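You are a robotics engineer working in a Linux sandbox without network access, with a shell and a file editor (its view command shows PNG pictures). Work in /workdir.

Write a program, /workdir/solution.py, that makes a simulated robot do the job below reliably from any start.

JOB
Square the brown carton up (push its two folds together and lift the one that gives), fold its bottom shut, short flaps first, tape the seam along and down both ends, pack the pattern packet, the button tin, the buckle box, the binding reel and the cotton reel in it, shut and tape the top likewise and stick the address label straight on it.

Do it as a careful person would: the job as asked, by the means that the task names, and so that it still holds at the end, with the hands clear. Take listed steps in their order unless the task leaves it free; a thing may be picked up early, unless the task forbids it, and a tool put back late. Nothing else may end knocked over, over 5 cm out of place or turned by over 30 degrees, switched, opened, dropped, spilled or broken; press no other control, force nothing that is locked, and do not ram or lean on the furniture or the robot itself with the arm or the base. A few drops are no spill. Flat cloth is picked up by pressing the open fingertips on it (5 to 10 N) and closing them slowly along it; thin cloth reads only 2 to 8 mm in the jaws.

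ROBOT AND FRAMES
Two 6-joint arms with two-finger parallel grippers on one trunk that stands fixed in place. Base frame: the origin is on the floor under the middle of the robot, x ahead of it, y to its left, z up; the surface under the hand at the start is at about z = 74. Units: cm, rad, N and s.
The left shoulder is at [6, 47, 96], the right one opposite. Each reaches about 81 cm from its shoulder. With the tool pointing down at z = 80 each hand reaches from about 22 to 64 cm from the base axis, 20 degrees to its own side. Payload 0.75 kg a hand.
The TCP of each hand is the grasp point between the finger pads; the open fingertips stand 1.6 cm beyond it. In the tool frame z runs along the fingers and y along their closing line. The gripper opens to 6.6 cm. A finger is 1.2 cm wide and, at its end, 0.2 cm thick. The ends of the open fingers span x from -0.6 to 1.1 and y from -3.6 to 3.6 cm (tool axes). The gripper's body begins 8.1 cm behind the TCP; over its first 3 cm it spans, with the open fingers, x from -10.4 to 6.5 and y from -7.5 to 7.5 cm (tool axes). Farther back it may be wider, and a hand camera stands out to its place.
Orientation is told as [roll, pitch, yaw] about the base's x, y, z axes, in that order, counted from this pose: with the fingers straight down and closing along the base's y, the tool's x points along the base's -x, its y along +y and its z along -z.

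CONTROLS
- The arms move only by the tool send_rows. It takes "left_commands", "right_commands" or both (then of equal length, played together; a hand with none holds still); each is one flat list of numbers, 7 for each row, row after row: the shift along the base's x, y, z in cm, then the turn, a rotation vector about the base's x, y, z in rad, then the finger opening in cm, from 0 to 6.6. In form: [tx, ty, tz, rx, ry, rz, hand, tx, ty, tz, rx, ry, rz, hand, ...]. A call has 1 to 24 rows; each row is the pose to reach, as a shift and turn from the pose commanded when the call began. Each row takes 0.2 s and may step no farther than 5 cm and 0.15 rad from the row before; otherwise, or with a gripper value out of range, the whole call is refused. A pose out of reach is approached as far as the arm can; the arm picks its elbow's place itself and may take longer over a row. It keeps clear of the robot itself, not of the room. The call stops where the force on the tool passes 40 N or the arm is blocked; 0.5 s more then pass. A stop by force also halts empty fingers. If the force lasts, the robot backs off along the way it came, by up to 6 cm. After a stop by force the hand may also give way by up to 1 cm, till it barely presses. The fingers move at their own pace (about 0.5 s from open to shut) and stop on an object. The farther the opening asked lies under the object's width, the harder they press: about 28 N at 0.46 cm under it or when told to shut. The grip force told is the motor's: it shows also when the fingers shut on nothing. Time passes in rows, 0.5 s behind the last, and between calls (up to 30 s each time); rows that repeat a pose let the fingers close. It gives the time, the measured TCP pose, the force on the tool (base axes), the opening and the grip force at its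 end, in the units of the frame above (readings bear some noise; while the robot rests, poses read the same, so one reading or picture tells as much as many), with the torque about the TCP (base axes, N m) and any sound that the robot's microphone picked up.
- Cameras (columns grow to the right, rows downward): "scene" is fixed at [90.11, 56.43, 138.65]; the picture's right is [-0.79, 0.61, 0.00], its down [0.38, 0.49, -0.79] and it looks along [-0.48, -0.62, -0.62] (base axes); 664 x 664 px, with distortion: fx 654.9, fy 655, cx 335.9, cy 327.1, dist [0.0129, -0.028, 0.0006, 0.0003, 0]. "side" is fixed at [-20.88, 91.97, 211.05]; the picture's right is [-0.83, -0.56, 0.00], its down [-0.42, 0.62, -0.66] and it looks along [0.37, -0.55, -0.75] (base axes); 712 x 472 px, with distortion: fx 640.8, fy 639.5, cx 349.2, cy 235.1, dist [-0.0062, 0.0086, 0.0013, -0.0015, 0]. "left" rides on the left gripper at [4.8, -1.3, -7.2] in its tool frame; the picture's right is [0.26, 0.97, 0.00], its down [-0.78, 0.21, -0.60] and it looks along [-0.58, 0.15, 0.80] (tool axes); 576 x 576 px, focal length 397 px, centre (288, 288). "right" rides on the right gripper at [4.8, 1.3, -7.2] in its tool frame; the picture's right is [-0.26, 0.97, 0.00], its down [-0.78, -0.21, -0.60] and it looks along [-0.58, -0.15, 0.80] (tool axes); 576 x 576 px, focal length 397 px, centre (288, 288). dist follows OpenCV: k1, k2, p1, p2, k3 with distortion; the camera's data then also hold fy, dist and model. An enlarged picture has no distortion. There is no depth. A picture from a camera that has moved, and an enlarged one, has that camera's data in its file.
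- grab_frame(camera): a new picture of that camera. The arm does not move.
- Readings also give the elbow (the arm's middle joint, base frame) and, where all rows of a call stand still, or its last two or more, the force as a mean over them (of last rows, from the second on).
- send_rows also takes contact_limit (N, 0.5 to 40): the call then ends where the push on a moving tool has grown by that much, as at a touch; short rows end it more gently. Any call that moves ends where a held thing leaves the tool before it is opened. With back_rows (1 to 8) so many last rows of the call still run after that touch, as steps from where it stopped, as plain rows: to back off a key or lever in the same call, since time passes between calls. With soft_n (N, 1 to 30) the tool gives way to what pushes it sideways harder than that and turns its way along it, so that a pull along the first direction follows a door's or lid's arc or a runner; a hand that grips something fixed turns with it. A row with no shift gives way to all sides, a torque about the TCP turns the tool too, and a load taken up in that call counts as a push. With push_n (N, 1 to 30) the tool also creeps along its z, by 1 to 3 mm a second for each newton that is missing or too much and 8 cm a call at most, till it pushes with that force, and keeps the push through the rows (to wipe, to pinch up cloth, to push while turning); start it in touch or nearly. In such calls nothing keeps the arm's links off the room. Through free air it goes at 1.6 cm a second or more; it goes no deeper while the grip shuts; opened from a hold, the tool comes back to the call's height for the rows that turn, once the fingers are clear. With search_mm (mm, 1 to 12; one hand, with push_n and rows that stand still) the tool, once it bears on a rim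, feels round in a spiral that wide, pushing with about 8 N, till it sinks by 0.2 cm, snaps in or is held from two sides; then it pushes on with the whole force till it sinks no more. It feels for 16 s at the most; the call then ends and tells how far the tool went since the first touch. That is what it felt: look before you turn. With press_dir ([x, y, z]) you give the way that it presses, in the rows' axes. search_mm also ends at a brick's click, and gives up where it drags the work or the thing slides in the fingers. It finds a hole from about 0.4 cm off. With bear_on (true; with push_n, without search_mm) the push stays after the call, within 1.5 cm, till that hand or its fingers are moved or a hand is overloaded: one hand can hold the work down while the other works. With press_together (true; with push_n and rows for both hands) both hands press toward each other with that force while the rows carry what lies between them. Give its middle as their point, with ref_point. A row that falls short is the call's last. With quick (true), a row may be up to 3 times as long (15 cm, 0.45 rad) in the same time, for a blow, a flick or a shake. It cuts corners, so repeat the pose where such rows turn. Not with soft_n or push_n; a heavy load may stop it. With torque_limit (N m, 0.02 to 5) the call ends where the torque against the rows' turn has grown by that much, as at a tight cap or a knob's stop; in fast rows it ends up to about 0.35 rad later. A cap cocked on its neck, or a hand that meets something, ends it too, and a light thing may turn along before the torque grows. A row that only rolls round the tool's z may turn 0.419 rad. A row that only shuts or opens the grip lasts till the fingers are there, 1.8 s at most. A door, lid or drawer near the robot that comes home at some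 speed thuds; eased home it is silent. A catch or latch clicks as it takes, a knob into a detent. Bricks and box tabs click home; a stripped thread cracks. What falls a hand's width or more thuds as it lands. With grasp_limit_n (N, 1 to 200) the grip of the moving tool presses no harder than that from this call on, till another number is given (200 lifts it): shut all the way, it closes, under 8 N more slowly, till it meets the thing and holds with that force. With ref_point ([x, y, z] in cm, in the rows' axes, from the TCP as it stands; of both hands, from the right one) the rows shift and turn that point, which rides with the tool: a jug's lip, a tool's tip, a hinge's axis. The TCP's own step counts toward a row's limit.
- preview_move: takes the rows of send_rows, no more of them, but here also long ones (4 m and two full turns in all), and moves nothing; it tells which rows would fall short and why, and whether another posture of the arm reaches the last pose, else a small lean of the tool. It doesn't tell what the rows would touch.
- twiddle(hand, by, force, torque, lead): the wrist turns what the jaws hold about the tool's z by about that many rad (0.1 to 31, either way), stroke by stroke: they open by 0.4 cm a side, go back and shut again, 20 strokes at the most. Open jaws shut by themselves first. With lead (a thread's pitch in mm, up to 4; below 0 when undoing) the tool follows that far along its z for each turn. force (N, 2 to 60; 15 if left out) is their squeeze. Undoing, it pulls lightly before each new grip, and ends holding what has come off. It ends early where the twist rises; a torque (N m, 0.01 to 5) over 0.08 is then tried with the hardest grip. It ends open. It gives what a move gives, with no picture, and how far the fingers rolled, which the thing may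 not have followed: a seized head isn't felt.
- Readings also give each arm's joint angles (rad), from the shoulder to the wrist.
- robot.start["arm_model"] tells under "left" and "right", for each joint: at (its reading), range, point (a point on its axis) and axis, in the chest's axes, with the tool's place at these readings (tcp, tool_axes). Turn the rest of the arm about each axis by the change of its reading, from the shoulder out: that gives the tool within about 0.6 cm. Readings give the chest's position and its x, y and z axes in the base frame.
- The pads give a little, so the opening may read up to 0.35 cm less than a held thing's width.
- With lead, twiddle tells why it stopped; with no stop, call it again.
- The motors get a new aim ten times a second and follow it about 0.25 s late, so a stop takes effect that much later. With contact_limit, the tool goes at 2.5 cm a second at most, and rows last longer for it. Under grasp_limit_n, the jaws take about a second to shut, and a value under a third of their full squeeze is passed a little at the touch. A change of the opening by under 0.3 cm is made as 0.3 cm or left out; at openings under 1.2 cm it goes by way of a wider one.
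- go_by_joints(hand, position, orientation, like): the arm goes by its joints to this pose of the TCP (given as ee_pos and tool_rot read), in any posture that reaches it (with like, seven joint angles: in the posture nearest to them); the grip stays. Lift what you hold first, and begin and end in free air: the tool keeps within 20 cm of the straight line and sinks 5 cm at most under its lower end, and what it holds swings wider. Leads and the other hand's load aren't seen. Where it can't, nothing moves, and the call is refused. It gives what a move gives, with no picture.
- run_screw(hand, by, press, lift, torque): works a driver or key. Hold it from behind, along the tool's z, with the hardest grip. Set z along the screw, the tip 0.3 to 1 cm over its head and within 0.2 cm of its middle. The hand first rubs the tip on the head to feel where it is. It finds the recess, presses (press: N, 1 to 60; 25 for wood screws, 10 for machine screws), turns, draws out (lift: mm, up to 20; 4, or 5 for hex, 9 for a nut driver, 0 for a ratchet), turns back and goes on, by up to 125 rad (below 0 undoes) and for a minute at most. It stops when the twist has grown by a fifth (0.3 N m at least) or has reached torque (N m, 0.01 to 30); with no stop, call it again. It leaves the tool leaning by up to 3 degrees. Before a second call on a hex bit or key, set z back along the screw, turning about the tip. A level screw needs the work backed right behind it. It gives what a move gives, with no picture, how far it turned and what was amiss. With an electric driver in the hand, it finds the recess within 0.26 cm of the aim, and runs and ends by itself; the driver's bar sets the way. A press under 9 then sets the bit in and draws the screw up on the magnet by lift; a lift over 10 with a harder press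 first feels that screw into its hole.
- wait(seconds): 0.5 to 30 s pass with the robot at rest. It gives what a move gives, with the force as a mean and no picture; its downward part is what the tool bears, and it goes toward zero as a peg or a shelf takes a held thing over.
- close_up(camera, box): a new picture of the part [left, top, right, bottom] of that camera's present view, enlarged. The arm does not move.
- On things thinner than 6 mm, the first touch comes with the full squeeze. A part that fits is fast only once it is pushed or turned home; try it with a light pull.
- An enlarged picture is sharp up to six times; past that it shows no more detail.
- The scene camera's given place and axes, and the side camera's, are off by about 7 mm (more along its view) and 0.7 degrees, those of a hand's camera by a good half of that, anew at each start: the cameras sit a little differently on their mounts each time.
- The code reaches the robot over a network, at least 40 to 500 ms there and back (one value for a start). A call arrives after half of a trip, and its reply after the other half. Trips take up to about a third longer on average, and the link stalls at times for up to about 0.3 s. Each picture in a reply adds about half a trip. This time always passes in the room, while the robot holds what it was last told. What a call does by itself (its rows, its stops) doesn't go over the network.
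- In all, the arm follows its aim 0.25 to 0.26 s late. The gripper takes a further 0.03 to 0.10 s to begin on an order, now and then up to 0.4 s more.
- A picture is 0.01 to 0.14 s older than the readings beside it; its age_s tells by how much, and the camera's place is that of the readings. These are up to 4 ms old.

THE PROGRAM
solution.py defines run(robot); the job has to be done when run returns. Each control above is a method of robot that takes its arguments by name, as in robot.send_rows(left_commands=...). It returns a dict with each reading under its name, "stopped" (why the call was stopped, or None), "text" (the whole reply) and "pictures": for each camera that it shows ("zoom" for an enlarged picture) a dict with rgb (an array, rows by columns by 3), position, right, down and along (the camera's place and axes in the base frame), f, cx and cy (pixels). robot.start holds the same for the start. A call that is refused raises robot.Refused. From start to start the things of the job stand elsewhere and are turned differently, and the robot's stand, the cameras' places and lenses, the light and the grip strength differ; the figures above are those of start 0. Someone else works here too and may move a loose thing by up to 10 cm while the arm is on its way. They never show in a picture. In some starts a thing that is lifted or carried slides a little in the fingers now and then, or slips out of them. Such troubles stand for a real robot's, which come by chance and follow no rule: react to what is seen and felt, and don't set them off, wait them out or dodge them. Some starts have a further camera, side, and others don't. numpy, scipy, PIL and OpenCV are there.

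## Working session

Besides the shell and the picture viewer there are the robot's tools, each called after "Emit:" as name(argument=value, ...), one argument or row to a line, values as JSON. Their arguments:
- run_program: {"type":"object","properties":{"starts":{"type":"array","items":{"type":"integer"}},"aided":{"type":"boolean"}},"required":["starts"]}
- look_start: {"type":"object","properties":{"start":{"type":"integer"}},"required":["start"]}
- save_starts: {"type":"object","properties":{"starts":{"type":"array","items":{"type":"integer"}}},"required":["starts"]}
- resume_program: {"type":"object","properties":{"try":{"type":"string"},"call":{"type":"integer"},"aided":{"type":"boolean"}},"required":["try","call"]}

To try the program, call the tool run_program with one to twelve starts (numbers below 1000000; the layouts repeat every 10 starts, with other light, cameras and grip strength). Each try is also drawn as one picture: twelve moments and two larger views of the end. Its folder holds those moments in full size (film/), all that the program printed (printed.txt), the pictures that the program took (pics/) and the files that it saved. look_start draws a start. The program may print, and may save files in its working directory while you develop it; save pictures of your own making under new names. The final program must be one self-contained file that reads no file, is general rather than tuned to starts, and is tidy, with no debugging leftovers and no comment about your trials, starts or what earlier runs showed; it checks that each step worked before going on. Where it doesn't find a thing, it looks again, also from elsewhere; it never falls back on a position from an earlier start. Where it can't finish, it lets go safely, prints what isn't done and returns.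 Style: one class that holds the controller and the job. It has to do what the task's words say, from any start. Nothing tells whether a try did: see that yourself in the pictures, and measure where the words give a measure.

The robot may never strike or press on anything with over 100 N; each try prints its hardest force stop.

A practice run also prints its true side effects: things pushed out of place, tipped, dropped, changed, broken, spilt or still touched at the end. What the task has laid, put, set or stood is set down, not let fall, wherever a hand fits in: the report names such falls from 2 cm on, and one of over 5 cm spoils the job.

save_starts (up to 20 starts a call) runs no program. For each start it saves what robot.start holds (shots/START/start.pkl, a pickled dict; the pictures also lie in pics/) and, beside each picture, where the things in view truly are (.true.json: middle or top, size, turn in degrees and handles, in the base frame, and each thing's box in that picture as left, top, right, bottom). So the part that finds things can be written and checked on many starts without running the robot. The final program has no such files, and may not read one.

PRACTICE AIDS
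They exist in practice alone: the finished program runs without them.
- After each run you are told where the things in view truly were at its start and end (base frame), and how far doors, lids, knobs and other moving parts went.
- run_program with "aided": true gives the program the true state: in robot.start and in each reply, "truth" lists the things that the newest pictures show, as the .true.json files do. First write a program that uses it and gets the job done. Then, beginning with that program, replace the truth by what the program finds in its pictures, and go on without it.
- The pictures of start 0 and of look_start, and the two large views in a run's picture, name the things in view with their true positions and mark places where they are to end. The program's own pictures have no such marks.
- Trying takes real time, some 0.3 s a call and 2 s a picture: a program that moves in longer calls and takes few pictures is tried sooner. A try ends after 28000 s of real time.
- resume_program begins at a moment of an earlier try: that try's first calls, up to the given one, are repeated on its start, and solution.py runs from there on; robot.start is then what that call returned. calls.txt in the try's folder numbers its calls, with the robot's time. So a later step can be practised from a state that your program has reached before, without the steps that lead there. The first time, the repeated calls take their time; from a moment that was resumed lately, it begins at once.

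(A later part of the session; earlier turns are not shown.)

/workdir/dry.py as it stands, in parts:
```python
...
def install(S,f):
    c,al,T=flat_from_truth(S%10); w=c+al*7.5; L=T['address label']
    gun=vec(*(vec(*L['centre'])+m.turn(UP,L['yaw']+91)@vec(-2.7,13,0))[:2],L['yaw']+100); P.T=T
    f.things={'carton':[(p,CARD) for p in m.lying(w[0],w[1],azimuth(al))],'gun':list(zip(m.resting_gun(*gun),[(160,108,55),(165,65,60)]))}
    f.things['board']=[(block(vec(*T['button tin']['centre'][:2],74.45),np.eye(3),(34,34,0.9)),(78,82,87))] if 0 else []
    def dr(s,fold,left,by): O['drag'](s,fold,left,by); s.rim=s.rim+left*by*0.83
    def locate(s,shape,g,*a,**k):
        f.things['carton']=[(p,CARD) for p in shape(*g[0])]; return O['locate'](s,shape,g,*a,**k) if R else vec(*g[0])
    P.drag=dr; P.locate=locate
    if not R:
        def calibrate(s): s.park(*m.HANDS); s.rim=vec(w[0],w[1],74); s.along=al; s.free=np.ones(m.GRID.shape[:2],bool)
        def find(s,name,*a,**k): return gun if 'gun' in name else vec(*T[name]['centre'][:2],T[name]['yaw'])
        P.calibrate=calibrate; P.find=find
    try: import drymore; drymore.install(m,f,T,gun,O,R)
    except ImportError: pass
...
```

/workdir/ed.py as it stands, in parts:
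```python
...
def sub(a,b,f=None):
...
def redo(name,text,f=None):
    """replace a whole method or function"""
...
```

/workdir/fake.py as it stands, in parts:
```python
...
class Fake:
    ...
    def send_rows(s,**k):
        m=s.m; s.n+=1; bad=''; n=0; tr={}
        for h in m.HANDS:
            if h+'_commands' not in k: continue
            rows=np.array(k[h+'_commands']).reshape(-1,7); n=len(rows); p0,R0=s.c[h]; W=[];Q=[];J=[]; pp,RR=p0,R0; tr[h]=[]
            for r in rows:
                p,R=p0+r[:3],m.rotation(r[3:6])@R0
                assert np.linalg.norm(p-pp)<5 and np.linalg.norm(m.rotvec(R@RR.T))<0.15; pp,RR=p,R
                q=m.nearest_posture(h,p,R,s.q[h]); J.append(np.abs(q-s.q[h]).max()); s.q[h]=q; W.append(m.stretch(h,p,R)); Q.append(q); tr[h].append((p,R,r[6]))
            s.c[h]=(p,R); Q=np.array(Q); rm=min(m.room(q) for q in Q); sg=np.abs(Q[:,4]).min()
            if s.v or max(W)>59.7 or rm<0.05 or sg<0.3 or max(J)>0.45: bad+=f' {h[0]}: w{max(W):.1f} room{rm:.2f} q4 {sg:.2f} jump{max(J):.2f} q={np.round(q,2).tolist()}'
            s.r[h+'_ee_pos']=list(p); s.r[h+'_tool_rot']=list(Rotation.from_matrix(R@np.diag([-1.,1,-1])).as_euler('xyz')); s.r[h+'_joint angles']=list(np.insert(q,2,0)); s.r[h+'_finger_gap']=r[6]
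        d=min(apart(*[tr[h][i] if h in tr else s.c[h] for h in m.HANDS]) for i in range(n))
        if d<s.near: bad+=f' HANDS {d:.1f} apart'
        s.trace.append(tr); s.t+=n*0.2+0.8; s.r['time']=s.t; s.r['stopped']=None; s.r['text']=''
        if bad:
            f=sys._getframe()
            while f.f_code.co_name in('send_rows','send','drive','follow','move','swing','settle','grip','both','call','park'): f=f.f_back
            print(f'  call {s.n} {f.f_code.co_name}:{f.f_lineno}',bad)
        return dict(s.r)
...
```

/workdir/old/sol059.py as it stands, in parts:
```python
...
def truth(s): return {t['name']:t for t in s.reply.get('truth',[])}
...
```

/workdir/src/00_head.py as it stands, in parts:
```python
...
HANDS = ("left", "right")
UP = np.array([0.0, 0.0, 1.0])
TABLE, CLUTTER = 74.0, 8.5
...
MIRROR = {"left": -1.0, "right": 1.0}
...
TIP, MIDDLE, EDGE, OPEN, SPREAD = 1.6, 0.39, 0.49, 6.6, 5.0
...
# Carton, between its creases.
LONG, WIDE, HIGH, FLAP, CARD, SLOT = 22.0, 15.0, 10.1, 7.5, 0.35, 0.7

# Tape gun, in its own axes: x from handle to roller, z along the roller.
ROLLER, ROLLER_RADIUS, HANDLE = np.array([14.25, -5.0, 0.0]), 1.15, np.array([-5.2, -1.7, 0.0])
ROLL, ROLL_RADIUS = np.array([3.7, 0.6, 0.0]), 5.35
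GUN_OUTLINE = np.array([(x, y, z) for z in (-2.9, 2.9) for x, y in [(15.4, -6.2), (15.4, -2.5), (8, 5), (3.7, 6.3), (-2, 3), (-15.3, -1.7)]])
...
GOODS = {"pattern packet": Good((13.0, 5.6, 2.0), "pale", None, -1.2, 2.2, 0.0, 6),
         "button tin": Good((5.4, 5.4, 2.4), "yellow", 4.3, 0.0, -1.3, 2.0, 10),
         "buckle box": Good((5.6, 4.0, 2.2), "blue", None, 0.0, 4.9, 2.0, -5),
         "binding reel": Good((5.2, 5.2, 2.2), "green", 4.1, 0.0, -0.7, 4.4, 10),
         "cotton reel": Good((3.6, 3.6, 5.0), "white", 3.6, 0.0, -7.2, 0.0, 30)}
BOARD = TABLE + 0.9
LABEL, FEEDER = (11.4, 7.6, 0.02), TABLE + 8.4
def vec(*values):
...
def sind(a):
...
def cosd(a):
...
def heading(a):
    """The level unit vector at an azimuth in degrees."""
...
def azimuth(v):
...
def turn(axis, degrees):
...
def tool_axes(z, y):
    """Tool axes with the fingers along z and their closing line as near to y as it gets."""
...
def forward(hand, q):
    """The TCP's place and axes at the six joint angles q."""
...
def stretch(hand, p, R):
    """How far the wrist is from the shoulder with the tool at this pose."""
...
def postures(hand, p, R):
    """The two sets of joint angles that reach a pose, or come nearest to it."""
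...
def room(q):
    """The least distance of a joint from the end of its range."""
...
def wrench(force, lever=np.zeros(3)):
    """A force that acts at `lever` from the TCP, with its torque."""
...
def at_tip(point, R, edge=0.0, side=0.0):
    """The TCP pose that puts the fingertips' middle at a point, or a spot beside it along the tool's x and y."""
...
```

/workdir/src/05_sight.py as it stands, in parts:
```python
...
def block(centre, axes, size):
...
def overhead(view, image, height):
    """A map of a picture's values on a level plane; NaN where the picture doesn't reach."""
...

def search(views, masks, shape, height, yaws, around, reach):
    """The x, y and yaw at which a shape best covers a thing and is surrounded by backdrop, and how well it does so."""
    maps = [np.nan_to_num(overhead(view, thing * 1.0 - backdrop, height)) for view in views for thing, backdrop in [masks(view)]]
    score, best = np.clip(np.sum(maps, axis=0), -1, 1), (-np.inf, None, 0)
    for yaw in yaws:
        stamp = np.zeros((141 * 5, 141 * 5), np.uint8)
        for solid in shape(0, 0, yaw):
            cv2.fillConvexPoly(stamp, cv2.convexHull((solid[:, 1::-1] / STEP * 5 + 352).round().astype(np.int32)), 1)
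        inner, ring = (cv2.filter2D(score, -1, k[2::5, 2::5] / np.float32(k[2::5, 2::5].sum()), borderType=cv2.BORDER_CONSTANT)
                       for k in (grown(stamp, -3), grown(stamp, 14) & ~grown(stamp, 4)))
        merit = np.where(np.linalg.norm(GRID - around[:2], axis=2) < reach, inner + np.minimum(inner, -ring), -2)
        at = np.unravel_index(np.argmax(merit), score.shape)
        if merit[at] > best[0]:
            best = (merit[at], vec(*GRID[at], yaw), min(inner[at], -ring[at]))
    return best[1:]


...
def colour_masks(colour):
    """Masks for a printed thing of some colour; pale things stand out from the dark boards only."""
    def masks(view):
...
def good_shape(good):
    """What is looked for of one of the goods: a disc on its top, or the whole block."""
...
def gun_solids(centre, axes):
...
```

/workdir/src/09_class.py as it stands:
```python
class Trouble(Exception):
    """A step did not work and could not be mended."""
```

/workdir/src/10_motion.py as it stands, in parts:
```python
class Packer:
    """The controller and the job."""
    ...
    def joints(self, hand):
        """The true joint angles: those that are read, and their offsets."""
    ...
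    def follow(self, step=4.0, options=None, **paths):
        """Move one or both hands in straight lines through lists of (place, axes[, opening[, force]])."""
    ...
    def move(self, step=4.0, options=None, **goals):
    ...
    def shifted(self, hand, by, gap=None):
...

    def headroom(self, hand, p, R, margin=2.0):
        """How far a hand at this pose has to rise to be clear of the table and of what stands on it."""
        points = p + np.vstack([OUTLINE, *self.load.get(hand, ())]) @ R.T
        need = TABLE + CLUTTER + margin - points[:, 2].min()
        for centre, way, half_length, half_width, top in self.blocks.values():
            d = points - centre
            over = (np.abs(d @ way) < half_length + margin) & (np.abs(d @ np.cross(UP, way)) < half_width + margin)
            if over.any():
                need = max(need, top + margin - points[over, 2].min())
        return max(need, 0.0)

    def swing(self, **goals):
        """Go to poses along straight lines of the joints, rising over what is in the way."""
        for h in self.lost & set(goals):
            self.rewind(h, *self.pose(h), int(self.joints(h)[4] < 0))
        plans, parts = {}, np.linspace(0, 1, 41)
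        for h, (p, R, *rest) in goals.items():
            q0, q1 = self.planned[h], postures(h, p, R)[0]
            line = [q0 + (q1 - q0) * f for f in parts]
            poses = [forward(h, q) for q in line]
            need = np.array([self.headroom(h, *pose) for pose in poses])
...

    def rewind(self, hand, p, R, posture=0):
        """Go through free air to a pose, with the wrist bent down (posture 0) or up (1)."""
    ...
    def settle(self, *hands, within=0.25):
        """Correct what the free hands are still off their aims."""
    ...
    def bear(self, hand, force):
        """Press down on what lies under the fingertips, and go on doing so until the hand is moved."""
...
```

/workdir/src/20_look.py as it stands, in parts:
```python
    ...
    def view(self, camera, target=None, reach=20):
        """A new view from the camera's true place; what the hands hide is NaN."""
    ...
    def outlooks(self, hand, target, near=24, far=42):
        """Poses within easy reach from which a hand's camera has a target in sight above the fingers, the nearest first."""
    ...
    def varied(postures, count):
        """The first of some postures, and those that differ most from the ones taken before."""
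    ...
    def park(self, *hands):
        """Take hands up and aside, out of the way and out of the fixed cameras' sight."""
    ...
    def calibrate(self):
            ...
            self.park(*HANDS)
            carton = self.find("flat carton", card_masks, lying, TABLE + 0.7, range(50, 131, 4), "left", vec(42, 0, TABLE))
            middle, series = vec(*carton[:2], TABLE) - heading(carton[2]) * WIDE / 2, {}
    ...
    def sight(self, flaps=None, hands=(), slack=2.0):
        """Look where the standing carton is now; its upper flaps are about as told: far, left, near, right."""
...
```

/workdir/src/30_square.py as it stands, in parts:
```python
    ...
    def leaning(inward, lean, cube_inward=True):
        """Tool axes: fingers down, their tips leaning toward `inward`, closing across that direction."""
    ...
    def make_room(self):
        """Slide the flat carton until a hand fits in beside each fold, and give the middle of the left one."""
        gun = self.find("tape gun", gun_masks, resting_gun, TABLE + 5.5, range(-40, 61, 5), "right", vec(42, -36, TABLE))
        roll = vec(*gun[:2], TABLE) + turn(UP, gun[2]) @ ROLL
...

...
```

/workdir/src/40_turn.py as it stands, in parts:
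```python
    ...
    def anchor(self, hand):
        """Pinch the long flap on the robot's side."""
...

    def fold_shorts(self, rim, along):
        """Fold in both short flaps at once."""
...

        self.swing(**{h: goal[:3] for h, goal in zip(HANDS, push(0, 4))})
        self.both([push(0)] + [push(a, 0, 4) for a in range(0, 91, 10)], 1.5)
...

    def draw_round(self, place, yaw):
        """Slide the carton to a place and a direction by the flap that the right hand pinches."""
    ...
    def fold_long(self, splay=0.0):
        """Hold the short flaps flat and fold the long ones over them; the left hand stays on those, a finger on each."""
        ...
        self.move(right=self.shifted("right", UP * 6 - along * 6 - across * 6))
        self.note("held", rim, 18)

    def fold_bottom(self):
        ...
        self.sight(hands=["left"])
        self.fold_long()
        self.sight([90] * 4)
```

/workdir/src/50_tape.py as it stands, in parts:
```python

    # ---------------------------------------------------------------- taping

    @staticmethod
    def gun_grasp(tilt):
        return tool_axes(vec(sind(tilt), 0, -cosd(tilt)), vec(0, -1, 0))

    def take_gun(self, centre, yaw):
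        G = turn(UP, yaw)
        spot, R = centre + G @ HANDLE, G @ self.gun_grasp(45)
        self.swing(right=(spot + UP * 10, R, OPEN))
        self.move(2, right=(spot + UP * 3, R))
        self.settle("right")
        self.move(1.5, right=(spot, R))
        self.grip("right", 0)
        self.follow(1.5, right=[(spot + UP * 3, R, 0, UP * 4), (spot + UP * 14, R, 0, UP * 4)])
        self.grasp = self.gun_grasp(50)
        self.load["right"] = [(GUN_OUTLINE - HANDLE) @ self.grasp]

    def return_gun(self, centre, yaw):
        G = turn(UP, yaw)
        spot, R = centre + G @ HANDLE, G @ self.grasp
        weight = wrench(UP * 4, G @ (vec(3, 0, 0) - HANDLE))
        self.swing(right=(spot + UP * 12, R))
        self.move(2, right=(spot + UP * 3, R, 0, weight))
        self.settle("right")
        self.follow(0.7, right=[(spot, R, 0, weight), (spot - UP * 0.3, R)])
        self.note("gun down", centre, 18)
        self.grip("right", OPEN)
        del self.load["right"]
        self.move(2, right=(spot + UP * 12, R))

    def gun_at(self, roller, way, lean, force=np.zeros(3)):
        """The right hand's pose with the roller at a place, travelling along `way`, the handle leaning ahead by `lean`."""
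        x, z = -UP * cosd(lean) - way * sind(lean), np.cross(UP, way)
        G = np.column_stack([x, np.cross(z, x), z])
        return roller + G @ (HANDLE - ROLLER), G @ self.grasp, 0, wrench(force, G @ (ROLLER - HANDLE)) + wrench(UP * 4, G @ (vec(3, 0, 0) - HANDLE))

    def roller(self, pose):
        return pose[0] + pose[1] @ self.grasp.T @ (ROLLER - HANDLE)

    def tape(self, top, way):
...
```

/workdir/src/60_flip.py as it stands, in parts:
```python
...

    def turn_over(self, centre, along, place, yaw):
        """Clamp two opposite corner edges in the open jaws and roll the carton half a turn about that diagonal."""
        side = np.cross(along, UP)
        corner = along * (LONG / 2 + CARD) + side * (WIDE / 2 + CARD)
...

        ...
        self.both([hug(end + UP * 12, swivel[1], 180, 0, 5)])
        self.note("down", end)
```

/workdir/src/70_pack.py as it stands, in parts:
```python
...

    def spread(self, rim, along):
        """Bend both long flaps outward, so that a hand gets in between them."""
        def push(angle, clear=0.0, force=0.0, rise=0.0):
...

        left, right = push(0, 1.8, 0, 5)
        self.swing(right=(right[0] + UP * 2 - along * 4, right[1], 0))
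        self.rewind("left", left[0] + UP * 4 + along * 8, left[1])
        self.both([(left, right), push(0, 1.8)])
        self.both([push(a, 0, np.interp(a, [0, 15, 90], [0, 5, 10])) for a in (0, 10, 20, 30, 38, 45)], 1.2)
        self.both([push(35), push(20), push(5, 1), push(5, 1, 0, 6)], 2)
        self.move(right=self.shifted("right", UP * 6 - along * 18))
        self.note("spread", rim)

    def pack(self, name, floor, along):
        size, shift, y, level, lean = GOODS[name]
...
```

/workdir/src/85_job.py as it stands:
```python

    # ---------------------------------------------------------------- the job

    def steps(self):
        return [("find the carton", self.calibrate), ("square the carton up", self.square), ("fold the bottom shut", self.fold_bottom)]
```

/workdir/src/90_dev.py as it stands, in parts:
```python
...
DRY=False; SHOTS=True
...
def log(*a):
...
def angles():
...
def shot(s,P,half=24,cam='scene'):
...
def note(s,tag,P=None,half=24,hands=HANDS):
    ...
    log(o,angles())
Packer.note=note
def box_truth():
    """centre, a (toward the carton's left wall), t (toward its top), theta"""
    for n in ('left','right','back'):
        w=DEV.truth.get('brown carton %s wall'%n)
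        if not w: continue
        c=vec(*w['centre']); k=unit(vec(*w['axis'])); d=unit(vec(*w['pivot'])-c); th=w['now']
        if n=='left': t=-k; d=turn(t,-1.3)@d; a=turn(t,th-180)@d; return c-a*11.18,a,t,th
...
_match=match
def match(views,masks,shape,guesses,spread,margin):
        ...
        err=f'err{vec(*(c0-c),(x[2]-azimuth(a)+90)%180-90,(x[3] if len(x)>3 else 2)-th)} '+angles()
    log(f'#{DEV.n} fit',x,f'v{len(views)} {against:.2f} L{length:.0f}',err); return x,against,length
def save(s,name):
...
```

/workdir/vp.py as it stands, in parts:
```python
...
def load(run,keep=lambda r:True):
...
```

```bash
cd /workdir && python3 - <<'EOF'
from ed import *
sub("def search(views, masks, shape, height, yaws, around, reach):","def search(views, sought, around, reach):")
sub('''    maps = [np.nan_to_num(overhead(view, thing * 1.0 - backdrop, height)) for view in views for thing, backdrop in [masks(view)]]''','''    _, masks, shape, height, yaws = sought
    maps = [np.nan_to_num(overhead(view, thing * 1.0 - backdrop, height)) for view in views for thing, backdrop in [masks(view)]]''')
s=open('src/05_sight.py').read()
s+='''

# What is looked for on the table: its name, masks and shape, the height of its upper face and the ways it may be turned.
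Sought = namedtuple("Sought", "name masks shape height yaws")
FLAT_CARTON = Sought("flat carton", card_masks, lying, TABLE + 0.7, range(50, 131, 4))
TAPE_GUN = Sought("tape gun", gun_masks, resting_gun, TABLE + 5.5, range(-40, 61, 5))
ADDRESS_LABEL = Sought("address label", colour_masks("white"), label_shape, FEEDER, range(-40, 41, 10))
'''
open('src/05_sight.py','w').write(s)
redo('find','''
    def find(self, sought, hand, around, reach=35):
        """Roughly where a thing lies and how it is turned, from the fixed cameras and, failing those, from a hand's."""
        views = [self.view(camera, around, reach) for camera in self.fixed]
        for tries, q in enumerate(self.varied(self.outlooks(hand, around, 30, 45), 5) + [None]):
            place, shown = search(views, sought, around, reach)
            self.note(f"search {sought.name} {place} {shown:.2f}")
            if shown > max(0.4 - 0.1 * tries, 0.15):
                return place
            if q is not None:
                self.swing(**{hand: forward(hand, q)})
                views.append(self.view(hand))
        raise Trouble(f"the {sought.name} is not to be seen")

    def close_in(self, sought, hand, place, approach, cameras=()):
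        """Bring a hand up to a thing until its camera shows the thing just where it is expected; gives x, y, yaw and height."""
        height = sought.shape.__defaults__
        for _ in range(6):
            approach(*place[:3])
            around = vec(*place[:2], sought.height)
            views = [self.view(camera, around) for camera in (hand, *cameras)]
            x, against, length = match(views, sought.masks, sought.shape, [[*place[:3], *height]], [3, 3, 15, 0.3], (1.2, 4, 12))
            if against > 0.25 or length < 6:
                self.park(hand)
                place = self.find(sought, hand, around, 25)
            elif np.linalg.norm((x - [*place[:3], 0]) * (1, 1, 0.1, 0)) > 2:
                place = x
            else:
                return x
        raise Trouble(f"the {sought.name} cannot be made out from close by")
''')
sub('''self.find("flat carton", card_masks, lying, TABLE + 0.7, range(50, 131, 4), "left", vec(42, 0, TABLE))''','''self.find(FLAT_CARTON, "left", vec(42, 0, TABLE))''')
sub('''gun = self.find("tape gun", gun_masks, resting_gun, TABLE + 5.5, range(-40, 61, 5), "right", vec(42, -36, TABLE))''','''gun = self.gun = self.find(TAPE_GUN, "right", vec(42, -36, TABLE))''')
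sub('''    def headroom(self, hand, p, R, margin=2.0):''','''    def headroom(self, hand, p, R, margin=2.0, floor=TABLE + CLUTTER):''')
sub("need = TABLE + CLUTTER + margin - points","need = floor + margin - points")
sub('''        for h in self.lost & set(goals):
            self.rewind(h, *self.pose(h), int(self.joints(h)[4] < 0))
''','''        for h, goal in goals.items():
            if self.planned[h][4] < 0:
                self.rewind(h, *goal[:2])
            elif h in self.lost:
                self.rewind(h, *self.pose(h))
''')
open('src/50_tape.py','w').write('''
    # ---------------------------------------------------------------- taping

    @staticmethod
    def gun_grasp(tilt):
        return tool_axes(vec(sind(tilt), 0, -cosd(tilt)), vec(0, -1, 0))

    def holding(self, point, G, at=np.zeros(3), force=np.zeros(3), bear=1.0):
        """The right hand's pose that brings a spot of the gun to a point, with the gun's axes G, and its push there."""
        tilt, forth, up = self.grasp
        handle = HANDLE + vec(forth, 0, up)
        return (point + G @ (handle - at), G @ self.gun_grasp(tilt), None,
                wrench(force, G @ (at - handle)) + wrench(UP * 4 * bear, G @ (vec(3, 0, 0) - handle)))

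    def held_gun(self, pose, grasp):
        """The gun's middle and axes with the right hand at a pose."""
        G = pose[1] @ self.gun_grasp(grasp[0]).T
        return pose[0] - G @ (HANDLE + vec(grasp[1], 0, grasp[2])), G

    def roller(self, pose):
        centre, G = self.held_gun(pose, self.grasp)
        return centre + G @ ROLLER

    def over_gun(self, x, y, yaw, rise, bear=1.0):
        """The pose for the gun at its resting place or above it; its nose rises with it, so that the wrist stays bent up."""
        G = turn(UP, yaw)
        pitched = G @ turn(vec(0, -1, 0), np.interp(rise, [2, 12, 24], [0, 20, -8]))
        return self.holding(vec(x, y, TABLE + 3.8 + rise) + G @ HANDLE, pitched, HANDLE, bear=bear)

    def sight_gun(self):
        """Look how the gun sits in the right hand."""
        def shape(*grasp):
            return gun_solids(*self.held_gun(self.pose("right"), grasp))

        views = [self.view(camera, self.pose("right")[0], 20) for camera in ("right", *self.fixed)]
        grasp, against, length = match(views, gun_masks, shape, [self.grasp], [5, 0.7, 0.5], (1.5, 5))
        if against > 0.3 or length < 10:
            raise Trouble("the tape gun is not in the hand as it should be")
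        self.grasp = grasp
        self.load["right"] = [(GUN_OUTLINE - HANDLE - vec(grasp[1], 0, grasp[2])) @ self.gun_grasp(grasp[0])]

    def take_gun(self):
        def approach(*place):
            if self.planned["right"][4] > 0:
                self.swing(right=(*self.over_gun(*place, 24)[:2], OPEN))
                self.rewind("right", *self.over_gun(*place, 12)[:2], 1)
            self.move(right=self.over_gun(*place, 10, 0))

        for _ in range(3):
            self.grasp = vec(45, 0, 0)
            self.gun = self.close_in(TAPE_GUN, "right", self.gun, approach, self.fixed)[:3]
            self.move(2, right=self.over_gun(*self.gun, 2.5, 0))
            self.settle("right")
            self.move(1.5, right=self.over_gun(*self.gun, 0, 0))
            self.grip("right", 0, grasp_limit_n=200)
            self.note(f"gun gap {self.reply['right_finger_gap']}")
            if 1.7 < self.reply["right_finger_gap"] < 2.8:
                break
            self.grip("right", OPEN)
            self.move(2, right=self.over_gun(*self.gun, 10, 0))
        else:
            raise Trouble("the tape gun's handle is not caught")
        self.follow(1.5, right=[self.over_gun(*self.gun, rise) for rise in (2, 12)])
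        self.rewind("right", *self.over_gun(*self.gun, 24)[:2])
        self.grasp[0] += 5
        self.sight_gun()

    def return_gun(self):
        self.swing(right=self.over_gun(*self.gun, 24)[:2])
        self.sight_gun()
        self.rewind("right", *self.over_gun(*self.gun, 12)[:2], 1)
        self.follow(2, right=[self.over_gun(*self.gun, rise) for rise in (12, 2)])
        self.settle("right")
        self.follow(0.7, right=[self.over_gun(*self.gun, 0), self.over_gun(*self.gun, -0.3, 0)])
        self.note("gun down", vec(*self.gun[:2], 78), 18)
        self.grip("right", OPEN)
        del self.load["right"]
        self.follow(2, right=[self.over_gun(*self.gun, rise, 0) for rise in (2, 12)])
        self.rewind("right", *self.over_gun(*self.gun, 24)[:2])

    def roll_tape(self):
        """Roll the tape up the right end, along the seam and down the left end, while the left hand holds the flaps down."""
        top, way = self.rim + UP * 0.25, self.along
        across, half, miss = np.cross(way, UP), LONG / 2 + CARD, np.zeros(3)

        def on(a, z, facing, lean, force=0.0, clear=0.0):
            """The roller at the carton's outline, `a` along and `z` above the top's middle; the handle leans ahead by `lean`."""
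            normal = UP * cosd(facing) + way * sind(facing)
            nose = -UP * cosd(lean) - way * sind(lean)
            G = np.column_stack([nose, np.cross(nose, across), -across])
            return self.holding(top + way * a + UP * z + normal * (ROLLER_RADIUS + clear) + miss, G, ROLLER, -normal * force)

        def roll(normal, *stops):
            self.follow(1.0, right=[on(*stop) for stop in stops])
            off = self.roller(self.pose("right")) - self.roller(self.aim["right"])
            miss[:] += normal * np.clip(off @ normal, -1.2, 1.2)
            self.rolled(top, way, miss)
            if np.linalg.norm(off) > 3.5 or np.abs(miss).max() > 3:
                raise Trouble("the tape gun does not follow the carton")

        self.swing(right=on(-half, 2, -90, -10, 0, 3)[:3])
        self.sight_gun()
        self.move(right=on(-half, 2, -90, -10, 0, 2))
        self.settle("right")
        self.bear("left", 20)
        roll(-way, (-half, -5.5, -90, -10, 0, 2), (-half, -5.5, -90, -10, 5))
        roll(-way, (-half, -4, -90, -10, 5))
        roll(0 * UP, (-half, -1, -90, -10, 5), (-half, 1, -90, -10, 2), (-half, 2.5, -90, -8, 0), (1.2 - half, 0, 0, 0, 0, 1.3))
        self.sight_gun()
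        roll(UP, (1.2 - half, 0, 0, 0, 0), (1.2 - half, 0, 0, 0, 8))
        roll(UP, (-7, 0, 0, 8, 9))
        roll(UP, (-3, 0, 0, 10, 9))
        self.move(left=self.shifted("left", UP * 6))
        self.settle("left")
        spot, R = top + across * 6 + way * 4, self.leaning(-across, 32)
        self.follow(left=[(*at_tip(spot + UP * 5, R), OPEN), at_tip(spot + UP * 0.8, R)])
        self.bear("left", 20)
        roll(UP, (3, 0, 0, 30, 9))
        roll(UP, (half - 2.5, 0, 0, 50, 9))
        for beyond in (2.2, 3.4, 4.6):
            roll(0 * UP, (half + beyond, 0, 0, 55, 8))
            if self.roller(self.pose("right"))[2] < top[2] + miss[2] - 0.3:
                break
        miss += way * (beyond - 2.2 - miss @ way / 2)
        roll(way, (half, -2, 90, 55, 0, 1), (half, -2, 90, 55, 5))
        roll(way, (half, -3, 90, 55, 5))
        roll(way, (half, -5.5, 90, 55, 5))
        roll(0 * UP, (half, -5.5, 90, 50, 0, 3), (half, -4, 90, 40, 0, 7))
        roll(0 * UP, (half, 5, 90, 30, 0, 8))
        roll(0 * UP, (half - 6, 9, 90, 25, 0, 2))

    def tape(self):
        self.take_gun()
        self.sight([90] * 4)
        self.roll_tape()
        self.move(left=self.shifted("left", UP * 8))
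        self.settle("left")
        self.park("left")
        self.return_gun()
        self.park("right")
        self.sight([90] * 4, HANDS)
''')
sub('''        self.fold_long()
        self.sight([90] * 4)
''','''        self.fold_long()
''')
sub('''        self.note("held", rim, 18)
''','''        self.place(rim, azimuth(along), self.shear, [90] * 4)
        self.note("held", rim, 18)
''')
sub('''    def turn_over(self, centre, along, place, yaw):
        """Clamp two opposite corner edges in the open jaws and roll the carton half a turn about that diagonal."""
        side = np.cross(along, UP)''','''    def turn_over(self, place=(38, -2), yaw=90):
        """Clamp two opposite corner edges in the open jaws and roll the carton half a turn about that diagonal."""
        centre, along, side = self.rim, self.along, np.cross(self.along, UP)''')
sub('''        self.note("down", end)
''','''        self.note("down", end)
        self.place(vec(*place, TABLE + HIGH + 0.2), yaw, 90, [0] * 4)
        self.park(*HANDS)
        self.sight(hands=HANDS, slack=3)
''')
s=open('src/70_pack.py').read()
s=s[:s.index('    def pack(')]+'''    def put_in(self, name):
        """Take one of the goods from above and set it down at its place in the carton."""
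        def taking(x, y, yaw, support=BOARD):
            """Of the ways to grip the thing, the one that is easy to reach and keeps the hand clear."""
            def effort(pose):
                q = postures("left", *pose)[0]
                return (np.abs(q - easy).sum() + 3 * max(stretch("left", *pose) - 55, 0) + 20 * max(0.45 - q[4], 0.2 - room(q), 0)
                        + 5 * (self.headroom("left", *pose, 4, 0) > 0))

            yaws = np.arange(0, 360, 15) if good.mark else (yaw, yaw + 180)
            return min((at_tip(vec(x, y, support) + T @ hold, T @ R_put) for T in (turn(UP, a - azimuth(self.along)) for a in yaws)), key=effort)

        def approach(x, y, yaw):
            R = taking(x, y, yaw)[1]
            self.swing(left=(vec(x, y, sought.height) - R @ vec(-2, 0, 11), R, OPEN))

        good = GOODS[name]
        sought = Sought(name, colour_masks(good.colour), good_shape(good), BOARD + good.size[2], [0] if good.mark else range(0, 180, 10))
        R_put = tool_axes(-UP * cosd(good.lean) - self.along * sind(good.lean), np.cross(self.along, UP))
        hold = self.along * good.grip + UP * max(1.5, good.size[2] - 0.8) + R_put[:, 2] * 0.7
        spot = vec(*self.rim[:2], TABLE + 2 * CARD + good.level) + self.along * good.place
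        easy = postures("left", *at_tip(spot + hold, R_put))[0]
        for _ in range(4):
            place = self.close_in(sought, "left", self.find(sought, "left", vec(48, 38, TABLE)), approach)
            p, R = taking(*place[:3], BOARD if place[3] > BOARD - 0.5 else TABLE)
            self.follow(2.5, left=[(p + UP * 6, R), (p + UP * 2.6, R)])
            self.settle("left", within=0.15)
            self.move(1.0, left=(p, R))
            self.grip("left", 0, grasp_limit_n=15)
            self.move(2, left=(p + UP * 8, R))
            self.note(f"{name} gap {self.reply['left_finger_gap']}", p, 14, ["left"])
            if -0.7 < self.reply["left_finger_gap"] - good.size[1] < 0.3:
                break
            self.move(2, left=(p + UP * 0.2, R))
            self.grip("left", OPEN)
            self.move(2, left=(p + UP * 8, R))
        else:
            raise Trouble(f"the {name} is not caught")
        p, R = at_tip(spot + hold, R_put)
        self.load["left"] = [(block(spot + UP * good.size[2] / 2, turn(UP, azimuth(self.along)), good.size) - p) @ R]
        above = p + UP * (HIGH + FLAP + 2 - good.level)
        self.swing(left=(above, R))
        self.follow(1.5, left=[(p + UP * 6, R), (p + UP * 3, R)])
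        self.settle("left")
        self.move(0.7, left=(p - UP * 0.1, R))
        self.note("put", spot + UP * 10, 18, ["left"])
        self.grip("left", min(good.size[1] + 1.4, OPEN))
        del self.load["left"]
        self.follow(2, left=[(p + UP * 5, R), (above, R)])

    def pack(self):
        self.spread()
        for name in GOODS:
            self.park(*HANDS)
            self.sight()
            self.put_in(name)
        self.grip("left", 0, grasp_limit_n=200)
        self.park(*HANDS)

    def shut_top(self):
        self.sight([-SPLAY, 0] * 2, HANDS)
        self.fold_shorts()
        self.park("left")
        self.flaps = vec(-SPLAY, 66, -SPLAY, 66)
        self.anchor("right")
        self.draw_round(vec(39, -5, 0), 146)
        self.sight([-SPLAY, 66] * 2, ["left"])
        self.fold_long(SPLAY)
'''
s=s.replace("def spread(self, rim, along):","def spread(self):").replace('''        left, right = push(0, 1.8, 0, 5)
''','''        rim, along = self.rim, self.along
        left, right = push(0, 1.8, 0, 5)
''').replace('''        self.swing(right=(right[0] + UP * 2 - along * 4, right[1], 0))
        self.rewind("left", left[0] + UP * 4 + along * 8, left[1])
''','''        self.swing(left=(left[0] + UP * 2 + along * 4, left[1], 0), right=(right[0] + UP * 2 - along * 4, right[1], 0))
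''').replace('''        self.move(right=self.shifted("right", UP * 6 - along * 18))
''','''        self.move(**{h: self.shifted(h, UP * 4 - along * MIRROR[h] * 10) for h in HANDS})
        self.place(rim, azimuth(along), self.shear, [-SPLAY, 0] * 2)
''')
open('src/70_pack.py','w').write(s)
sub("def fold_shorts(self, rim, along):","def fold_shorts(self):")
sub('''        self.swing(**{h: goal[:3] for h, goal in zip(HANDS, push(0, 4))})''','''        rim, along = self.rim, self.along
        self.swing(**{h: goal[:3] for h, goal in zip(HANDS, push(0, 4))})''')
sub('''CARD, SLOT = 22.0, 15.0, 10.1, 7.5, 0.35, 0.7
''','''CARD, SLOT = 22.0, 15.0, 10.1, 7.5, 0.35, 0.7
# How far the long flaps stay bent outward while the carton is packed.
SPLAY = 18
''')
open('src/80_label.py','w').write('''
    # ---------------------------------------------------------------- labelling

    @staticmethod
    def by_label(centre, way, rise=0.0, back=0.0, gap=None):
        """The right hand's pose with the near end of a label between its fingers; `way` runs along the label."""
        return (*at_tip(centre - way * (3.9 + back) + UP * (0.4 + rise), tool_axes(way * cosd(25) - UP * sind(25), UP)), gap)

    def take_label(self):
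        def approach(x, y, yaw):
            pose = self.by_label(vec(x, y, FEEDER), heading(yaw), 8, 4, 4.5)
            if self.planned["right"][4] > 0:
                self.park("right")
                self.rewind("right", *pose[:2], 1)
            self.move(right=pose)

        place = self.find(ADDRESS_LABEL, "right", vec(*self.gun[:2], FEEDER), 25)
        x, y, yaw, height = self.close_in(ADDRESS_LABEL, "right", place, approach, self.fixed)
        centre, way = vec(x, y, height), heading(yaw)
        self.move(2, right=self.by_label(centre, way, 0, 4))
        self.settle("right")
        self.move(1, right=self.by_label(centre, way))
        self.grip("right", 0)
        self.note("shut", centre, 9, ["right"])
        self.follow(0.8, right=[self.by_label(centre, way, rise) for rise in (1.1, 3.6)])
        self.move(2, right=self.by_label(centre, way, 12))
        self.note("lifted", centre + UP * 8, 12, ["right"])

    def label(self):
        """Lay the label on the top beside the seam, let go of it and press it on."""
        self.take_label()
        self.sight([90] * 4)
        way, side = -self.along, np.cross(UP, self.along)
        centre = self.rim + UP * 0.25 + side * 3.2
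        self.follow(3, right=[self.by_label(centre + side * 6 + way * 8, way, 12), self.by_label(centre, way, 9)])
        self.settle("right")
        self.note("over", centre, 12, ["right"])
        self.follow(1.0, right=[self.by_label(centre, way, rise) for rise in (3.6, 1.6, 0.7)])
        self.note("laid", centre, 12, ["right"])
        self.follow(1.0, right=[self.by_label(centre, way, rise, back, 1.5) for rise, back in ((1.3, 0), (1.6, 1.5), (1.9, 4.5))])
        self.move(2, right=self.by_label(centre, way, 10, 6.5))
        self.move(right=self.shifted("right", vec(5, -22, 4)))
        self.park("right")
        self.note("let", centre, 12, ["right"])
        R = self.leaning(-heading(100), 30)
        self.swing(left=(*at_tip(centre + UP * 4, R), 0))
        for a, b in ((4, 2.2), (4, -2.2), (0, 0), (-4, -2.2), (-4, 2.2)):
            spot = centre + way * a + side * b
            self.follow(1.0, left=[at_tip(spot + UP * 1.5, R), (*at_tip(spot + UP * 0.2, R), 0, -UP * 5), at_tip(spot + UP * 1.5, R)])
        self.park("left")
        self.note("pressed", centre, 12)
''')
open('src/85_job.py','w').write('''
    # ---------------------------------------------------------------- the job

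    def steps(self):
        return [("find the carton", self.calibrate), ("square the carton up", self.square), ("fold the bottom shut", self.fold_bottom),
                ("tape the bottom", self.tape), ("turn the carton over", self.turn_over), ("pack the goods", self.pack),
                ("shut the top", self.shut_top), ("tape the top", self.tape), ("stick the label on", self.label)]
''')
sub('''Packer.note=note
''','''Packer.note=note
def rolled(s,top,way,miss):
    if DRY: return
    if SHOTS>1: shot(s,top,22)
    r=s.roller(s.pose('right'))-top; log(f"#{DEV.n} roller",vec(r@way,r@np.cross(way,UP),r[2]),'miss',vec(miss@way,miss[2]),'F',np.round(s.reply['right_wrist_force']).astype(int),angles() if SHOTS>1 else '')
Packer.rolled=rolled
''')
sub('''    log(f'#{DEV.n} fit',x,''','''    if masks is not card_masks:
        c=np.mean(shape(*x)[0],axis=0); t=min((t for t in DEV.truth.values() if 'centre' in t and not t['name'].startswith('brown') and ('gun' in t['name'])==(masks is gun_masks)),key=lambda t:np.linalg.norm(c-t['centre']),default=None)
        if t and masks is gun_masks:
            c,G=(vec(*x[:2],x[3]),turn(UP,x[2])) if len(x)==4 else DEV.s.held_gun(DEV.s.pose('right'),x); err=f"gun err{(c-t['centre'])@G} tilt {np.degrees(np.arccos(G[2,2])):.0f}/{t['tilt']} yaw {t['yaw']}"
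        elif t: err=f"{t['name']} err{c-t['centre']} yaw {t['yaw']}"
    log(f'#{DEV.n} fit',x,''')
EOF
cat > drymore.py <<'EOF'
import numpy as np
def install(m,f,T,gun,O,R):
    P=m.Packer
    def find(s,sought,*a,**k):
        n=sought.name
        if n=='flat carton': return O['find'](s,sought,*a,**k)
        return gun if 'gun' in n else m.vec(*T[n]['centre'][:2],T[n]['yaw']+90*('label' in n))
    def match(views,masks,shape,guesses,spread,margins):
        return m._match(views,masks,shape,guesses,spread,margins) if masks is m.card_masks else (m.vec(*guesses[0]),0,100)
    def grip(s,hand,gap,**k):
        r=O['grip'](s,hand,gap,**k)
        import sys; fr=sys._getframe(1)
        if gap==0: f.held[hand]=2.2 if fr.f_code.co_name=='take_gun' else fr.f_locals['good'].size[1] if 'good' in fr.f_locals else 0; s.reply[hand+'_finger_gap']=f.held[hand]
        return r
    f.held={}; P.find=find; m.match=match; P.grip=grip
    if not R: P.view=lambda s,*a,**k: None; P.fixed=[]
EOF
python3 - <<'EOF'
s=open('/workdir/fake.py').read()
s=s.replace("s.r[h+'_finger_gap']=r[6]","s.r[h+'_finger_gap']=r[6] or s.held.get(h,0)")
open('/workdir/fake.py','w').write(s)
s=open('/workdir/dry.py').read()
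s=s.replace("        def find(s,name,*a,**k): return gun if 'gun' in name else vec(*T[name]['centre'][:2],T[name]['yaw'])\n","").replace("P.calibrate=calibrate; P.find=find","P.calibrate=calibrate")
open('/workdir/dry.py','w').write(s)
EOF
./mk.sh; python3 dry.py 0 q 2>&1 | cut -c1-170 | tail -30
```

```text
start 0
  call 62 fold_long:1088  HANDS 1.4 apart
  call 64 approach:1154  r: w48.4 room-0.07 q4 0.58 jump0.09 q=[0.1, -0.37, 2.25, 0.03, 0.58, -3.13]
  call 66 approach:1156  r: w19.0 room0.01 q4 0.70 jump0.07 q=[0.15, 0.07, 2.7, 0.06, -0.7, 3.04]
  call 67 take_gun:1161  r: w22.1 room0.01 q4 0.54 jump0.05 q=[0.14, 0.28, 2.59, 0.06, -0.54, 3.04]
  call 68 take_gun:1162  r: w21.9 room0.01 q4 0.56 jump0.02 q=[0.15, 0.28, 2.6, 0.06, -0.56, 3.04]
  call 69 take_gun:1163  r: w22.4 room0.01 q4 0.60 jump0.05 q=[0.15, 0.39, 2.58, 0.05, -0.64, 3.04]
  call 70 take_gun:1164  r: w22.4 room0.01 q4 0.64 jump0.00 q=[0.15, 0.39, 2.58, 0.05, -0.64, 3.04]
  call 71 take_gun:1172  r: w22.1 room0.01 q4 0.55 jump0.07 q=[0.16, -0.01, 2.74, 0.08, -0.77, 3.04]
  call 73 roll_tape:1210  r: w60.5 room0.09 q4 0.67 jump0.36 q=[0.37, 0.53, 0.69, 0.52, 1.37, -0.52]
  calls 81 time 177 TROUBLE tape the bottom Trouble('the tape gun does not follow the carton') ['tape:1244', 'roll_tape:1220', 'roll:1208']
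```

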